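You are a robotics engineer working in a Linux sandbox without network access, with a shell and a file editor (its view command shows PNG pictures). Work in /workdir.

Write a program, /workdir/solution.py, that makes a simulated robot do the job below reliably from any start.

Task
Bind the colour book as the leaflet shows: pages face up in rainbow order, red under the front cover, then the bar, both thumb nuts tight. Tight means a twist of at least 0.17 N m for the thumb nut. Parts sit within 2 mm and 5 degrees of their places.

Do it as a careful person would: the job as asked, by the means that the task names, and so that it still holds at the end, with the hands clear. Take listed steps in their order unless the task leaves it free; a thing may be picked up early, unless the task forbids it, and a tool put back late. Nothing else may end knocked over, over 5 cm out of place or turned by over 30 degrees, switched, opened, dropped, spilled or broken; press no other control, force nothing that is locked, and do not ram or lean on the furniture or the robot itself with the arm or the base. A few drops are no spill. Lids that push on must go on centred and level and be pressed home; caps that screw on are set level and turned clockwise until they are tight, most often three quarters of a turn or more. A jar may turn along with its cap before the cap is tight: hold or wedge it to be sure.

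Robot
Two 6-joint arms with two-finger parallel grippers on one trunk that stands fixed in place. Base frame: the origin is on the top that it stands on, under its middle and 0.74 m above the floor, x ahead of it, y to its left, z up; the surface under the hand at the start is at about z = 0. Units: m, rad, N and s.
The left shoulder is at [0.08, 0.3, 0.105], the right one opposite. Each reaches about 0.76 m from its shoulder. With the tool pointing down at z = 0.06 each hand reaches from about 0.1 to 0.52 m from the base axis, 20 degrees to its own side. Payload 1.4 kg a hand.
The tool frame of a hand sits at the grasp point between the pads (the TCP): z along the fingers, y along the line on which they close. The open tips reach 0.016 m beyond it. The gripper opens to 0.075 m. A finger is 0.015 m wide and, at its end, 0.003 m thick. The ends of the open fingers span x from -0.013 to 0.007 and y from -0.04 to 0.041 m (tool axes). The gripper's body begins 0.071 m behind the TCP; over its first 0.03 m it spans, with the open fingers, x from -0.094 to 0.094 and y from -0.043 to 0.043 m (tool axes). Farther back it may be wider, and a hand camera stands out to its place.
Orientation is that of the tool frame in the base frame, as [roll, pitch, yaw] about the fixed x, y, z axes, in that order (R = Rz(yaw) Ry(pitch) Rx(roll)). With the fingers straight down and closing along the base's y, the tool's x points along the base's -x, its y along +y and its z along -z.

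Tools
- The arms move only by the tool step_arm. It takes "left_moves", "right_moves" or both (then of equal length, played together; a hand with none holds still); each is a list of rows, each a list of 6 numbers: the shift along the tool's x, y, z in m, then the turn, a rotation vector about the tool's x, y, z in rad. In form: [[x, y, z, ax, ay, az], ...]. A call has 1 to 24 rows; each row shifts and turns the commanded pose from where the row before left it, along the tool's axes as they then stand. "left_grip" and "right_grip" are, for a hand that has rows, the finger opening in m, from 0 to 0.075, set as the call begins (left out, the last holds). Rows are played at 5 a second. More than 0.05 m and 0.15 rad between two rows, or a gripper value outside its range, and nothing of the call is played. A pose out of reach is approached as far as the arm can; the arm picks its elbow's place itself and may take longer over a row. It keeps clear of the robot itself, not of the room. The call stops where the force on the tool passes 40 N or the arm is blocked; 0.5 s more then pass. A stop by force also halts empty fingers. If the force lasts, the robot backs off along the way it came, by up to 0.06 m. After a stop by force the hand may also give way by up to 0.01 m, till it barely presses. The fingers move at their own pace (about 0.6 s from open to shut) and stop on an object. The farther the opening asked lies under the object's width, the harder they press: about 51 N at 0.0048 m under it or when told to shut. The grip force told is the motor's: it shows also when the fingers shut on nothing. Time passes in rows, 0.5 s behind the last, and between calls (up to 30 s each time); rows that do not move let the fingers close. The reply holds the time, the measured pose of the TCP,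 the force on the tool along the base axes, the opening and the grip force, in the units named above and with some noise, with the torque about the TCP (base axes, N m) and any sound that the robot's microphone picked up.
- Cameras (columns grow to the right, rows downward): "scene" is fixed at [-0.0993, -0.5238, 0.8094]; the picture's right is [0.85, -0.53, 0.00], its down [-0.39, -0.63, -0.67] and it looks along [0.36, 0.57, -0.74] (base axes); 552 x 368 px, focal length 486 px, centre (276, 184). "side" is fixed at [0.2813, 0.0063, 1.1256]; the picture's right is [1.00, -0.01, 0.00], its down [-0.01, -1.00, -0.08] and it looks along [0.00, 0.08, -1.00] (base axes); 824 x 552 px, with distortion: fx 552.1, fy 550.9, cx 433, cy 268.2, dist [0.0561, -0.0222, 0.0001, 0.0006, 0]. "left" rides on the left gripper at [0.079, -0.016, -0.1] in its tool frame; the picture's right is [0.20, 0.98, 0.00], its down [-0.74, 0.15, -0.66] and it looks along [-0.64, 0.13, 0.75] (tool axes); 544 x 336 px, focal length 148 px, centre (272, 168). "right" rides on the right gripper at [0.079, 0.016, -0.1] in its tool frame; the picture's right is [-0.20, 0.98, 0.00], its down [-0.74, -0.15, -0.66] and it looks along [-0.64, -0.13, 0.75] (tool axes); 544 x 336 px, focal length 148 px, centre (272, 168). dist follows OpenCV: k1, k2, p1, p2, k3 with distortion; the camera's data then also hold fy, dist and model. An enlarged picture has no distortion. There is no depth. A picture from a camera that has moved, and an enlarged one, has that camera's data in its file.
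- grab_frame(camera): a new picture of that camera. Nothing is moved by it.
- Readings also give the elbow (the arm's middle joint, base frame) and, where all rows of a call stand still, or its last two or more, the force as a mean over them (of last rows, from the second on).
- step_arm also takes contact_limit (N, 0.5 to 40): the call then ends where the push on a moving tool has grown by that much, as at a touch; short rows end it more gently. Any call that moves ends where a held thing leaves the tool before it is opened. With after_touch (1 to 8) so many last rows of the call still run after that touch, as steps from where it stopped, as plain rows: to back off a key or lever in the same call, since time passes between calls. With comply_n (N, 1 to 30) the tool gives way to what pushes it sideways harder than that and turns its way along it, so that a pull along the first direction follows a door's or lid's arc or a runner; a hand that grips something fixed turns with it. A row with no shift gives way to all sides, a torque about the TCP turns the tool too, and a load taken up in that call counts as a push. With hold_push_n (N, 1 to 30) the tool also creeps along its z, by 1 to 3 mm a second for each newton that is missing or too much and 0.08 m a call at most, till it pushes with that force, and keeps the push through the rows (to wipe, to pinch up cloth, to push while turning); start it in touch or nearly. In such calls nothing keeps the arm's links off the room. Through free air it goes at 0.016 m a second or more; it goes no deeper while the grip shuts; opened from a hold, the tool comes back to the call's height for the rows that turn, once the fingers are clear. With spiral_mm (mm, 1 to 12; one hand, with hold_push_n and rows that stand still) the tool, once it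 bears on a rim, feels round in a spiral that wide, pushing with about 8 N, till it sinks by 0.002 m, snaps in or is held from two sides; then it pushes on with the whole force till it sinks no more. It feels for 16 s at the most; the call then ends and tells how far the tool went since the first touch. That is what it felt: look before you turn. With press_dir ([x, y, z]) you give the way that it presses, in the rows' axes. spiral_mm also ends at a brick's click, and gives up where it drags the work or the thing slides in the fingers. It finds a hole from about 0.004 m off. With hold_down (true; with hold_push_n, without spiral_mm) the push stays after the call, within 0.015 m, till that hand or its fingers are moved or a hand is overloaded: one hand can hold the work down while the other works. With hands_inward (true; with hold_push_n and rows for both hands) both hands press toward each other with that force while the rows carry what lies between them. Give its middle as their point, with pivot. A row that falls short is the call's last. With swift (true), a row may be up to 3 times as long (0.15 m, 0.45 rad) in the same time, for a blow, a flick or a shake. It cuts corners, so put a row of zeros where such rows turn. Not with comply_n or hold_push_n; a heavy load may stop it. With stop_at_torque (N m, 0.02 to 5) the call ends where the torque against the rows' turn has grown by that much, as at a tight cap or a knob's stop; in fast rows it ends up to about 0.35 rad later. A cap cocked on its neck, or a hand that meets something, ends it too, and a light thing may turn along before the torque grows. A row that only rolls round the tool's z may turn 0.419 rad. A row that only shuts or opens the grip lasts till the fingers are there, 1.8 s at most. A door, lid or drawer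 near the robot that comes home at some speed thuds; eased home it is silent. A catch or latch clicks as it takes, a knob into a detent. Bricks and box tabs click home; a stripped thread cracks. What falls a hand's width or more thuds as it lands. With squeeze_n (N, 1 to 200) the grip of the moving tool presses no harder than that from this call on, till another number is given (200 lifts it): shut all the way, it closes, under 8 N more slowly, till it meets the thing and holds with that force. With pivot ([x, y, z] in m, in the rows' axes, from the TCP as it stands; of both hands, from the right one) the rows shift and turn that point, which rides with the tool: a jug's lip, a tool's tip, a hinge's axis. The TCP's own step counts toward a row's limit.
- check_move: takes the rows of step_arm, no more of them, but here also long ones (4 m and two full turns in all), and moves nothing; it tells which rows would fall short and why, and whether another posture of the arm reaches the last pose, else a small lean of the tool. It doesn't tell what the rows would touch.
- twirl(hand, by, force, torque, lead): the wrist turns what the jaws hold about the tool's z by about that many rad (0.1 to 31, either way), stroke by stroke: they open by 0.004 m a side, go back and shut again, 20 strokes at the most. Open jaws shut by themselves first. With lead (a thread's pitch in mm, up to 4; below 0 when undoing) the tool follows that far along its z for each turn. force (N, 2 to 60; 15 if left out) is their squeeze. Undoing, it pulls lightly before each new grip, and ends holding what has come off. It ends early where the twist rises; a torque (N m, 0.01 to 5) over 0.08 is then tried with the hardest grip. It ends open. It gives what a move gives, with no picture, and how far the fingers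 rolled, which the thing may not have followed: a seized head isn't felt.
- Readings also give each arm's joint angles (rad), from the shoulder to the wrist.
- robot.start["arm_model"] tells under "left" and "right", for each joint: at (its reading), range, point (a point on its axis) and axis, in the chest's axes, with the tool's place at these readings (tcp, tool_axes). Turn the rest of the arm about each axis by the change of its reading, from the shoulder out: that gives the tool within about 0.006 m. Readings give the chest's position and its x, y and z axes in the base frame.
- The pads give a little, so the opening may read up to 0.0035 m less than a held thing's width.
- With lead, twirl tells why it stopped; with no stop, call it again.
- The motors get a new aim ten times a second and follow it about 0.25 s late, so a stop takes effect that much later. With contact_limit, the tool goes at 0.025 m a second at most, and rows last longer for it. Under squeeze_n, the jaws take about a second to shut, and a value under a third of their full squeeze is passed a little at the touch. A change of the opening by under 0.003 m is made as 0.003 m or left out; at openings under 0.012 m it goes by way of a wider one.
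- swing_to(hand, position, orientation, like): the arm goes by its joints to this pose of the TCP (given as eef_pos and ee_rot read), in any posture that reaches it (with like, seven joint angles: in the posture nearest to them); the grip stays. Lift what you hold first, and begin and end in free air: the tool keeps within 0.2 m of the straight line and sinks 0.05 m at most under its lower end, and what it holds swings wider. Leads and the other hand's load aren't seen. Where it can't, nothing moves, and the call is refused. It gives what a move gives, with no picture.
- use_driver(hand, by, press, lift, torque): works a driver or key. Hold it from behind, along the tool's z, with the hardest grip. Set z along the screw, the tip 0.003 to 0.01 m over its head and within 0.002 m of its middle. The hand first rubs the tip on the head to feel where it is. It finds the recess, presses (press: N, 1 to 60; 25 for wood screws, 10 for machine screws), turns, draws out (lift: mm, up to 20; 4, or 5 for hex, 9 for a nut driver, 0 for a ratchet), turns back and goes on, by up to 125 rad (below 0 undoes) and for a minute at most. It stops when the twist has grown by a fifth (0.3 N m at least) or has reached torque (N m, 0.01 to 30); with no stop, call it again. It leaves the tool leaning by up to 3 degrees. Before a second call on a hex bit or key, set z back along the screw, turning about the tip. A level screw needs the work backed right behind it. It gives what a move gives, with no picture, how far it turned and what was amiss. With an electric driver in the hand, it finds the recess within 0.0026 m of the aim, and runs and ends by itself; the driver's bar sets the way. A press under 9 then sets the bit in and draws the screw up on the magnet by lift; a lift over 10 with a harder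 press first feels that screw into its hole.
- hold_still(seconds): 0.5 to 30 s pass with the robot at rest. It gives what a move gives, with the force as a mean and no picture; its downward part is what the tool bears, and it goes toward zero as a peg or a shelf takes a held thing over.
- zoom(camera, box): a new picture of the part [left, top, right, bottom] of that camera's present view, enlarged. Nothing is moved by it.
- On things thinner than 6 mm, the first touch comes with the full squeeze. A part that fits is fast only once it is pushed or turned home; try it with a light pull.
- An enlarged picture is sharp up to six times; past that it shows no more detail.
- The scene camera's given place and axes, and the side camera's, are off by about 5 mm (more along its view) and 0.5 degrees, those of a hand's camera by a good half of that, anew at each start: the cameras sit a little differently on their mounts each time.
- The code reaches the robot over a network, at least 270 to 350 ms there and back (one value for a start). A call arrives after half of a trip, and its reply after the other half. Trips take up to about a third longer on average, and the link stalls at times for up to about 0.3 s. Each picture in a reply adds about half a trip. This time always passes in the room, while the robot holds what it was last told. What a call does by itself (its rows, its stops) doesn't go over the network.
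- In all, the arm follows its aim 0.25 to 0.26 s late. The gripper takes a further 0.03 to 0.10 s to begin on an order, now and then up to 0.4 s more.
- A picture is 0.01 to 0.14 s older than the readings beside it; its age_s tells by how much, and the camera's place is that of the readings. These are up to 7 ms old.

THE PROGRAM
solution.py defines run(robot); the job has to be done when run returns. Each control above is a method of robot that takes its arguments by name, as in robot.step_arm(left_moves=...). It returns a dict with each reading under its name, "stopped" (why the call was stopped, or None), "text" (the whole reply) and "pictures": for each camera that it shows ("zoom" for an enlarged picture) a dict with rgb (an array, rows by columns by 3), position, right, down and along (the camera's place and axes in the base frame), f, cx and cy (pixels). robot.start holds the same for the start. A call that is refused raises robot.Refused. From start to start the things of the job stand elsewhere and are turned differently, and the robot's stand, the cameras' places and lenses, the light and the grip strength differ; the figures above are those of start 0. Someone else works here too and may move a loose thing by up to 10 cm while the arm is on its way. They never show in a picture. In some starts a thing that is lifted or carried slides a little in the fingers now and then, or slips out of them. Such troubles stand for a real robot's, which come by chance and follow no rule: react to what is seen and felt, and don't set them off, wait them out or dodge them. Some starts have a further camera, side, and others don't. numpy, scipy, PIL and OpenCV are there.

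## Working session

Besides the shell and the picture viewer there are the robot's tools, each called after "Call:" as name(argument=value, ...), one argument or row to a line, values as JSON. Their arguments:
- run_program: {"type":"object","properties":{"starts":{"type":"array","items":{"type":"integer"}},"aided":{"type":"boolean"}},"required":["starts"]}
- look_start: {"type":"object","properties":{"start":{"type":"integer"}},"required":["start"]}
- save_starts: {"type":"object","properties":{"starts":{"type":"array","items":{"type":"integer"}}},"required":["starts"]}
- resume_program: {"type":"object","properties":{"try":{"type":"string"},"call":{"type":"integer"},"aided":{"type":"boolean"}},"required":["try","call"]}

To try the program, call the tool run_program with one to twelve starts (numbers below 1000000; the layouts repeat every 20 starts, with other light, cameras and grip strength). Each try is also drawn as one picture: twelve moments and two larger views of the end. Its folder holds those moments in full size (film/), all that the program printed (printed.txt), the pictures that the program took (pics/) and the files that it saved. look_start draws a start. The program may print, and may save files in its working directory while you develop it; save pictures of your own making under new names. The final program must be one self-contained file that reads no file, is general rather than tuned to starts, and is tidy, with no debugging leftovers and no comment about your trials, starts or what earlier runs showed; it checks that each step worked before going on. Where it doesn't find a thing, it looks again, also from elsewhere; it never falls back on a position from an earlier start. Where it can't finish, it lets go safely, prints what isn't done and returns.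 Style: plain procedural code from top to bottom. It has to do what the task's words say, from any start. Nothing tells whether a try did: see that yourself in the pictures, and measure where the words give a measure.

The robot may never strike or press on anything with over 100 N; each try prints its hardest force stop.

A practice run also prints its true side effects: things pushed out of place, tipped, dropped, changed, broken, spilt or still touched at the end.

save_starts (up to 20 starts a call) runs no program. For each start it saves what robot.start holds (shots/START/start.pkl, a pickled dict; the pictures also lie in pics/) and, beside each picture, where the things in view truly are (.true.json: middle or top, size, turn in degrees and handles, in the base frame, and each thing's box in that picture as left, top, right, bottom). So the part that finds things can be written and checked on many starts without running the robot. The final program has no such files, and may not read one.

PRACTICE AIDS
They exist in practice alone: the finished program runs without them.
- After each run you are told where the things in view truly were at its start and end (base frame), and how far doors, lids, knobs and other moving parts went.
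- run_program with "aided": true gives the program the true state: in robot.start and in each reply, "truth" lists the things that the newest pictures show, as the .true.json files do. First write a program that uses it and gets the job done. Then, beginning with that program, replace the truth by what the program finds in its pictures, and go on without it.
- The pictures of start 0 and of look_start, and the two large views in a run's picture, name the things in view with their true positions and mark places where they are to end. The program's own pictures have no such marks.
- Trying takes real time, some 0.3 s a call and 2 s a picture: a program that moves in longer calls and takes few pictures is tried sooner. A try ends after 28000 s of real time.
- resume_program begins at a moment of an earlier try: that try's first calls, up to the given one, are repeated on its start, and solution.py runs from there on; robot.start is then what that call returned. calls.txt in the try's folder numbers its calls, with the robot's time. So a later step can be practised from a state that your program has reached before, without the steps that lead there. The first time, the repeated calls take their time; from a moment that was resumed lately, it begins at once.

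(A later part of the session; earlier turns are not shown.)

View /tmp/la.png

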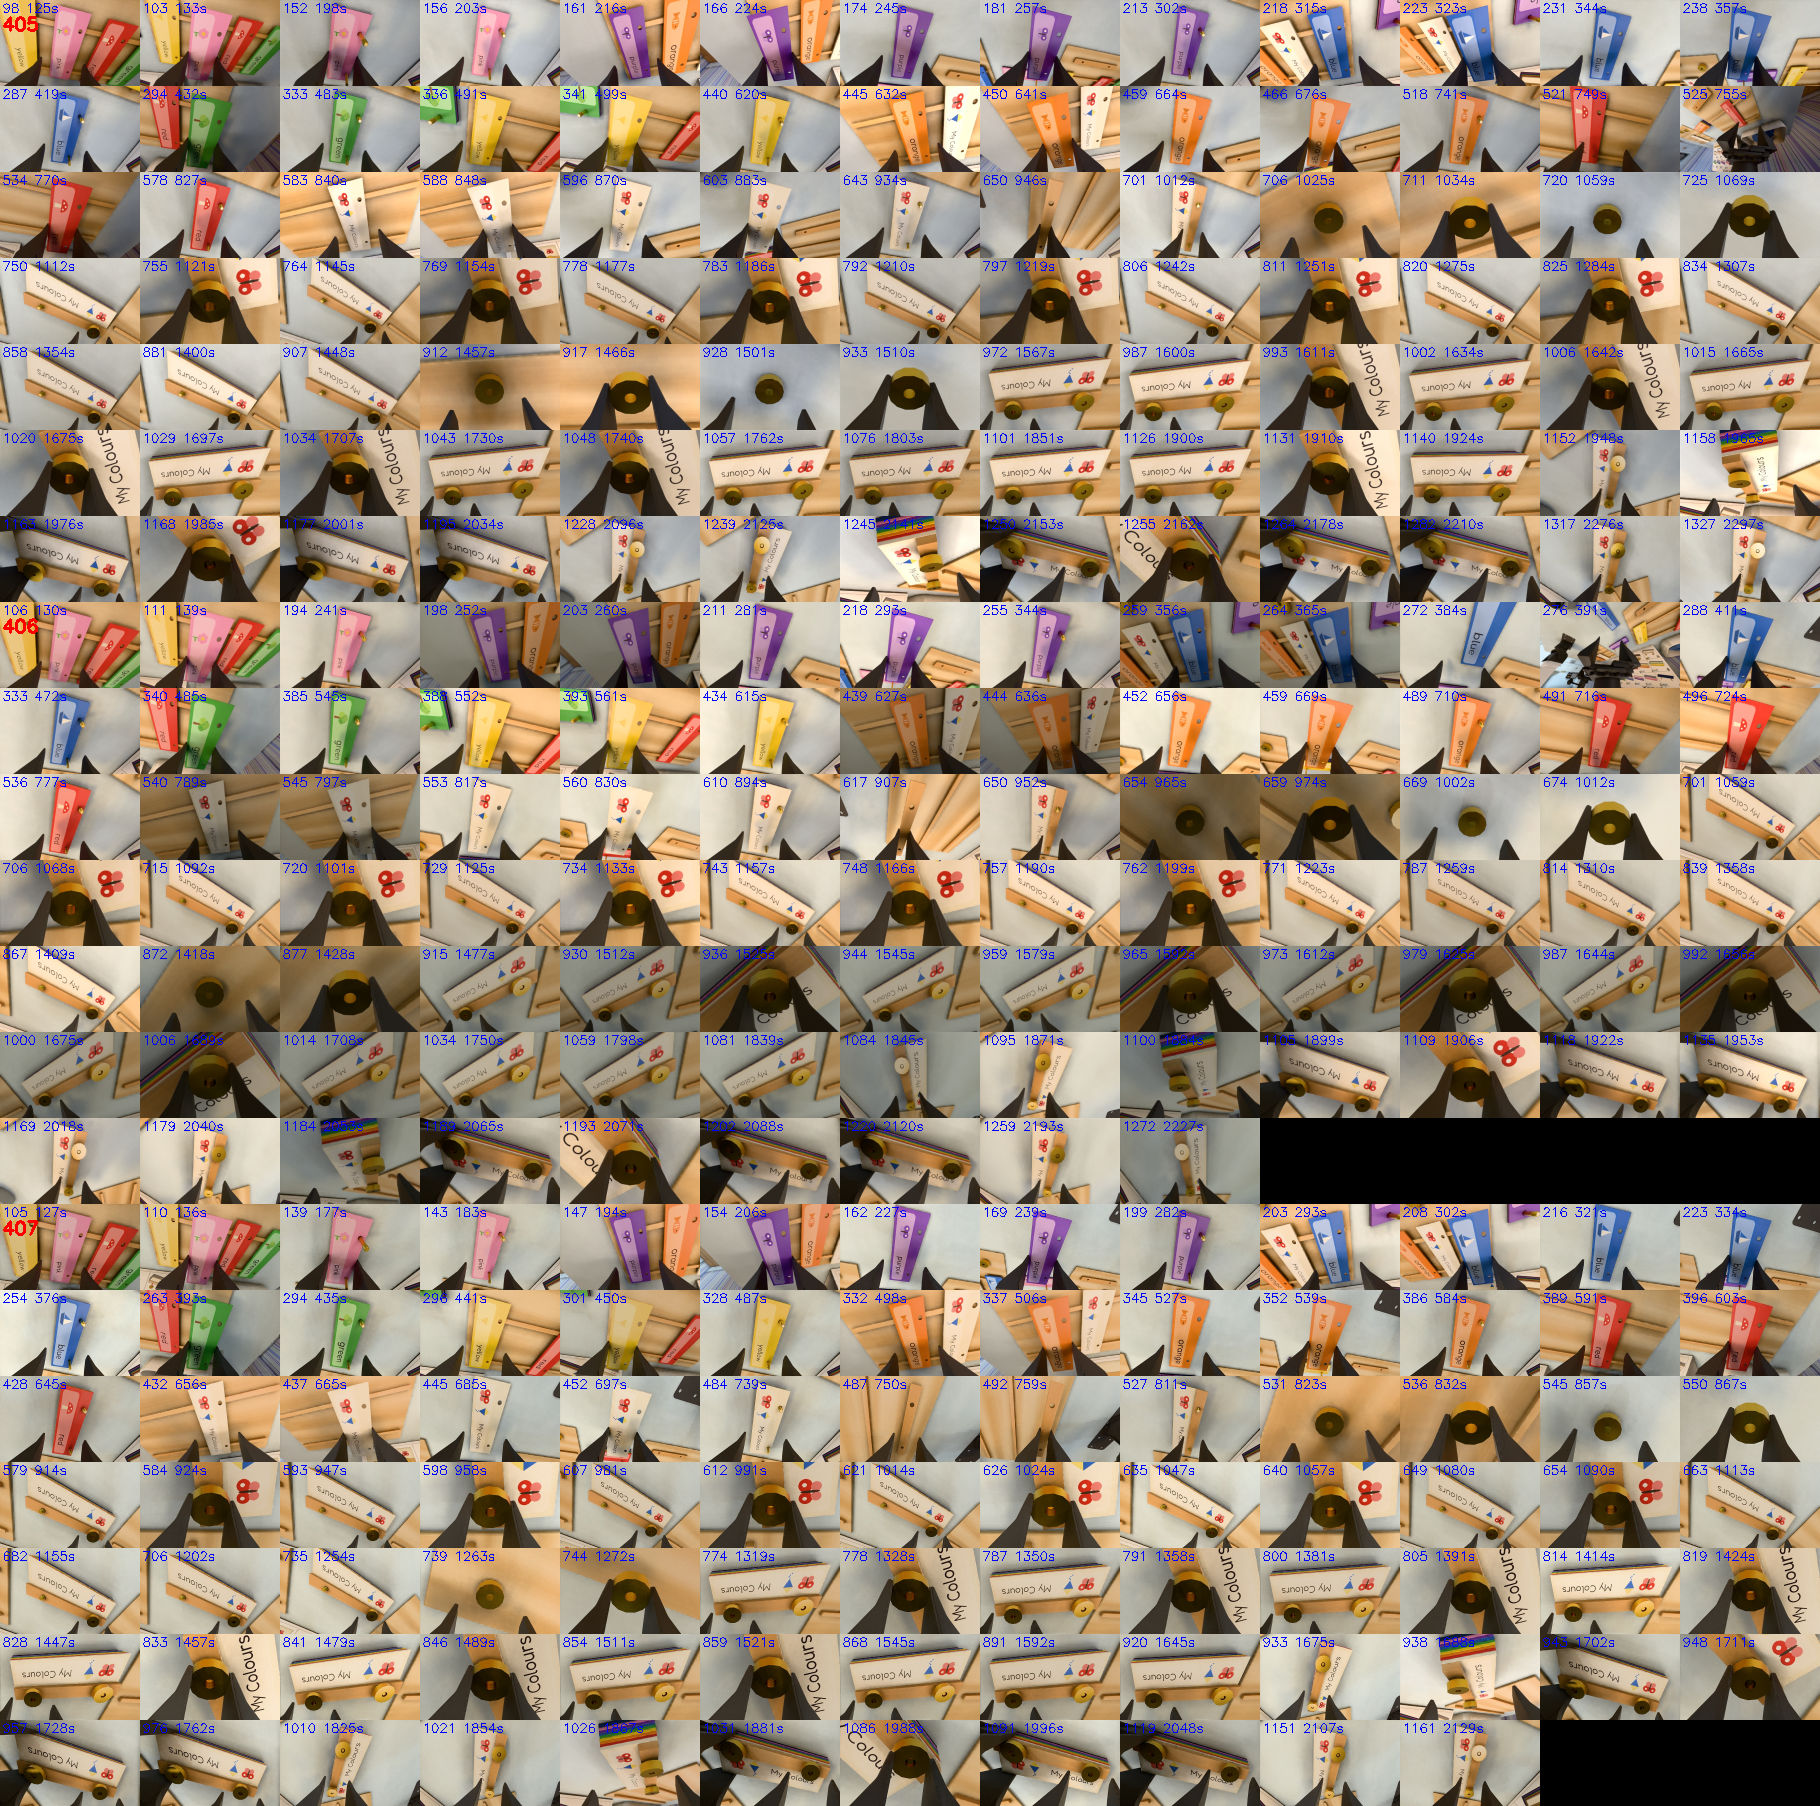

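View /tmp/lb.png

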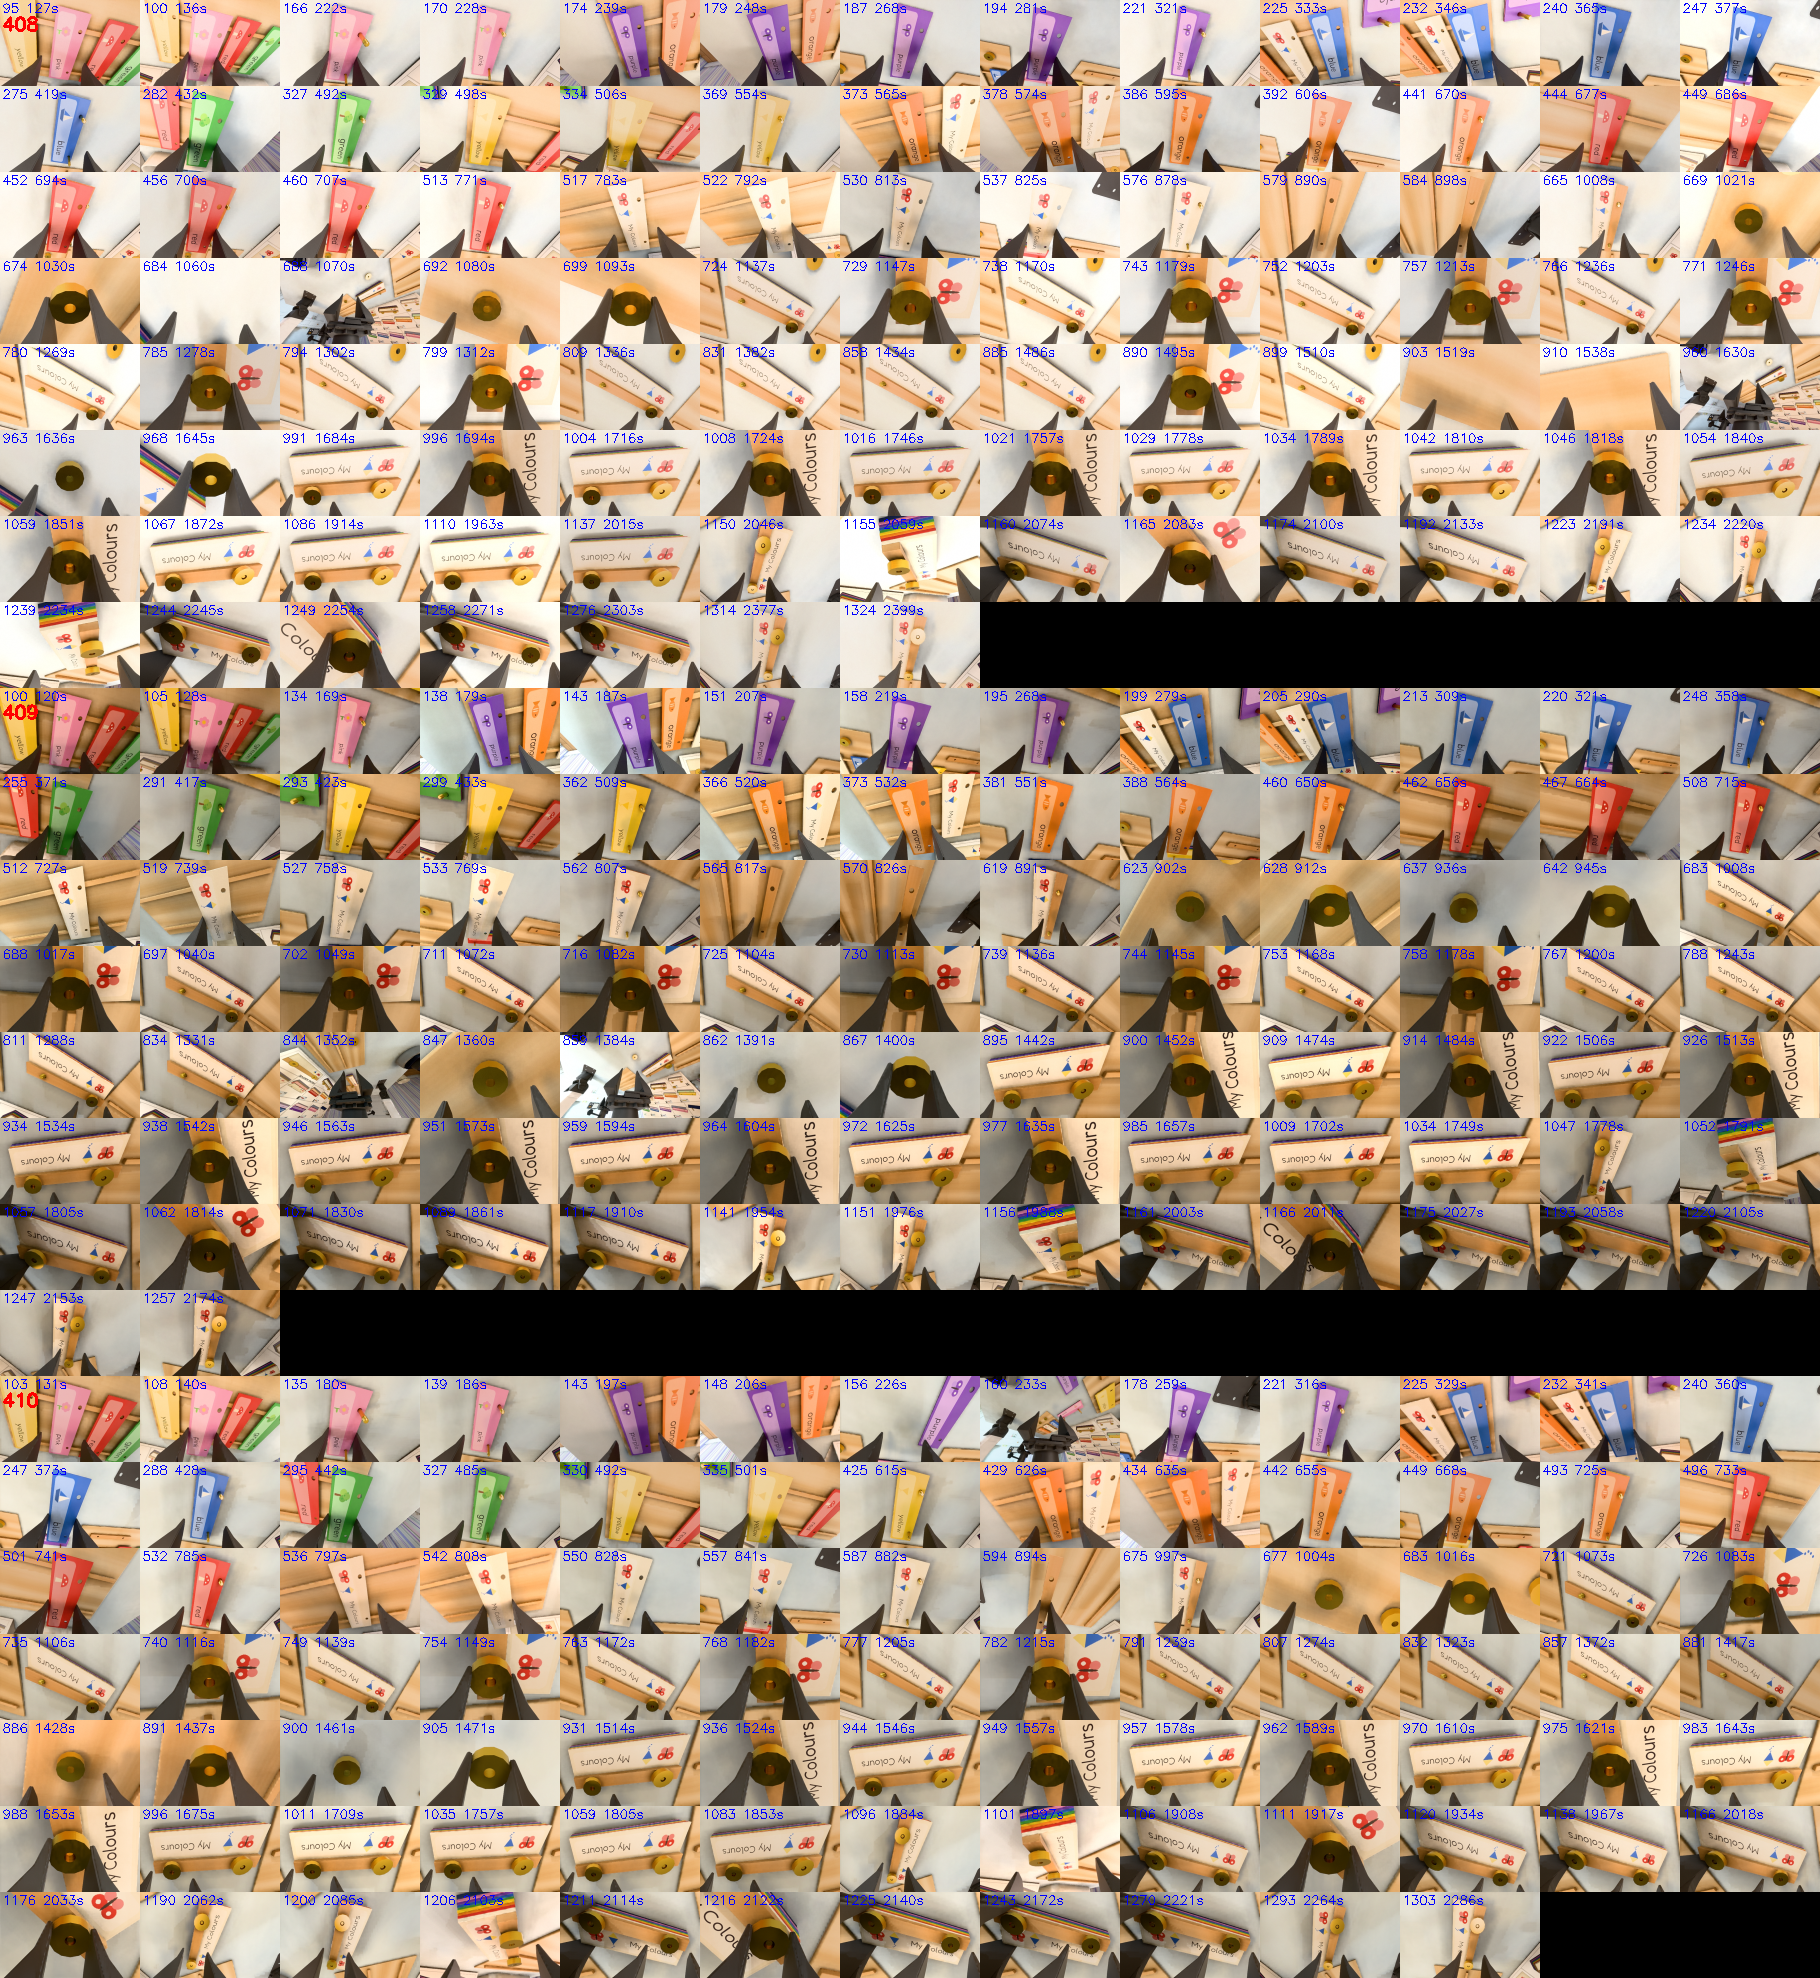

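View /tmp/lc.png

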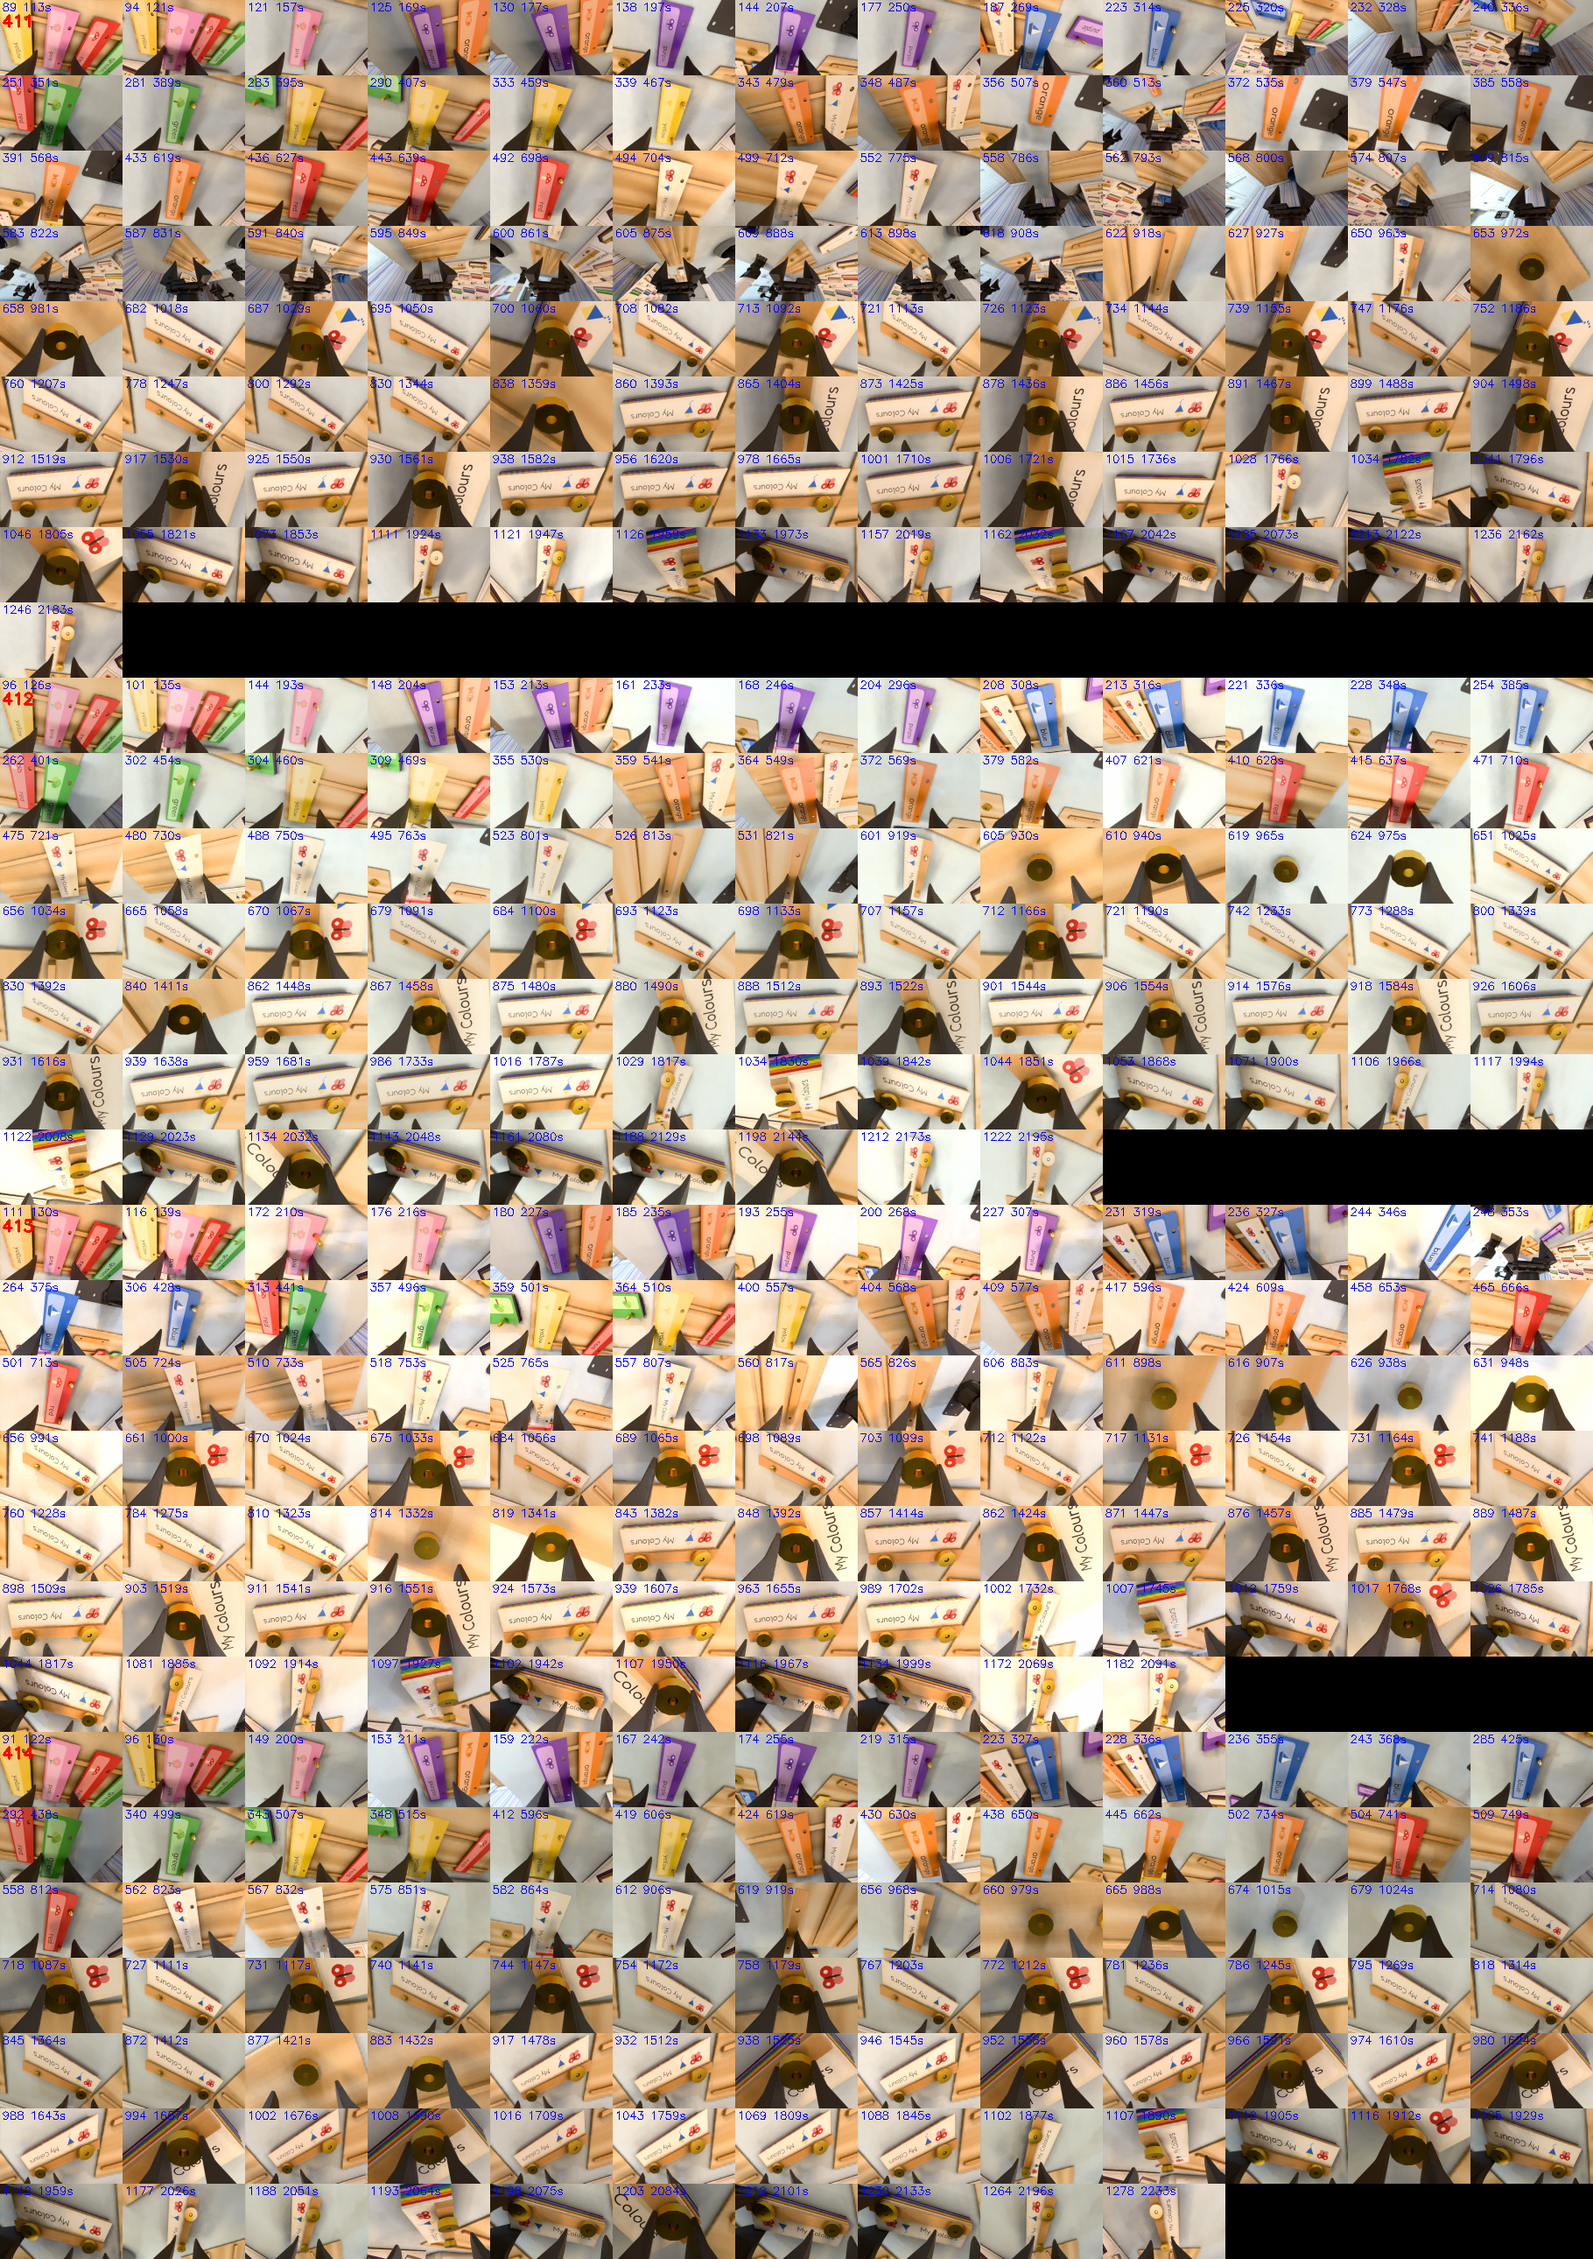

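```bash
cd /workdir && cmp solution.py runs/062_start414/solution.py && echo "same file as tried" && grep -n -i -E "open\(|pickle|np\.load|imread|imwrite|truth|debug|trial|start [0-9]" solution.py; grep -n "print(" solution.py
```

```text
same file as tried
2009:        print('The robot refused a call:', refusal)
2013:        print('Not done:', ', '.join(outcome for _, _, outcome in to_do))
2016:        print(f'The book is bound, its nuts tightened with {left:.2f} and {right:.2f} N m.')
```

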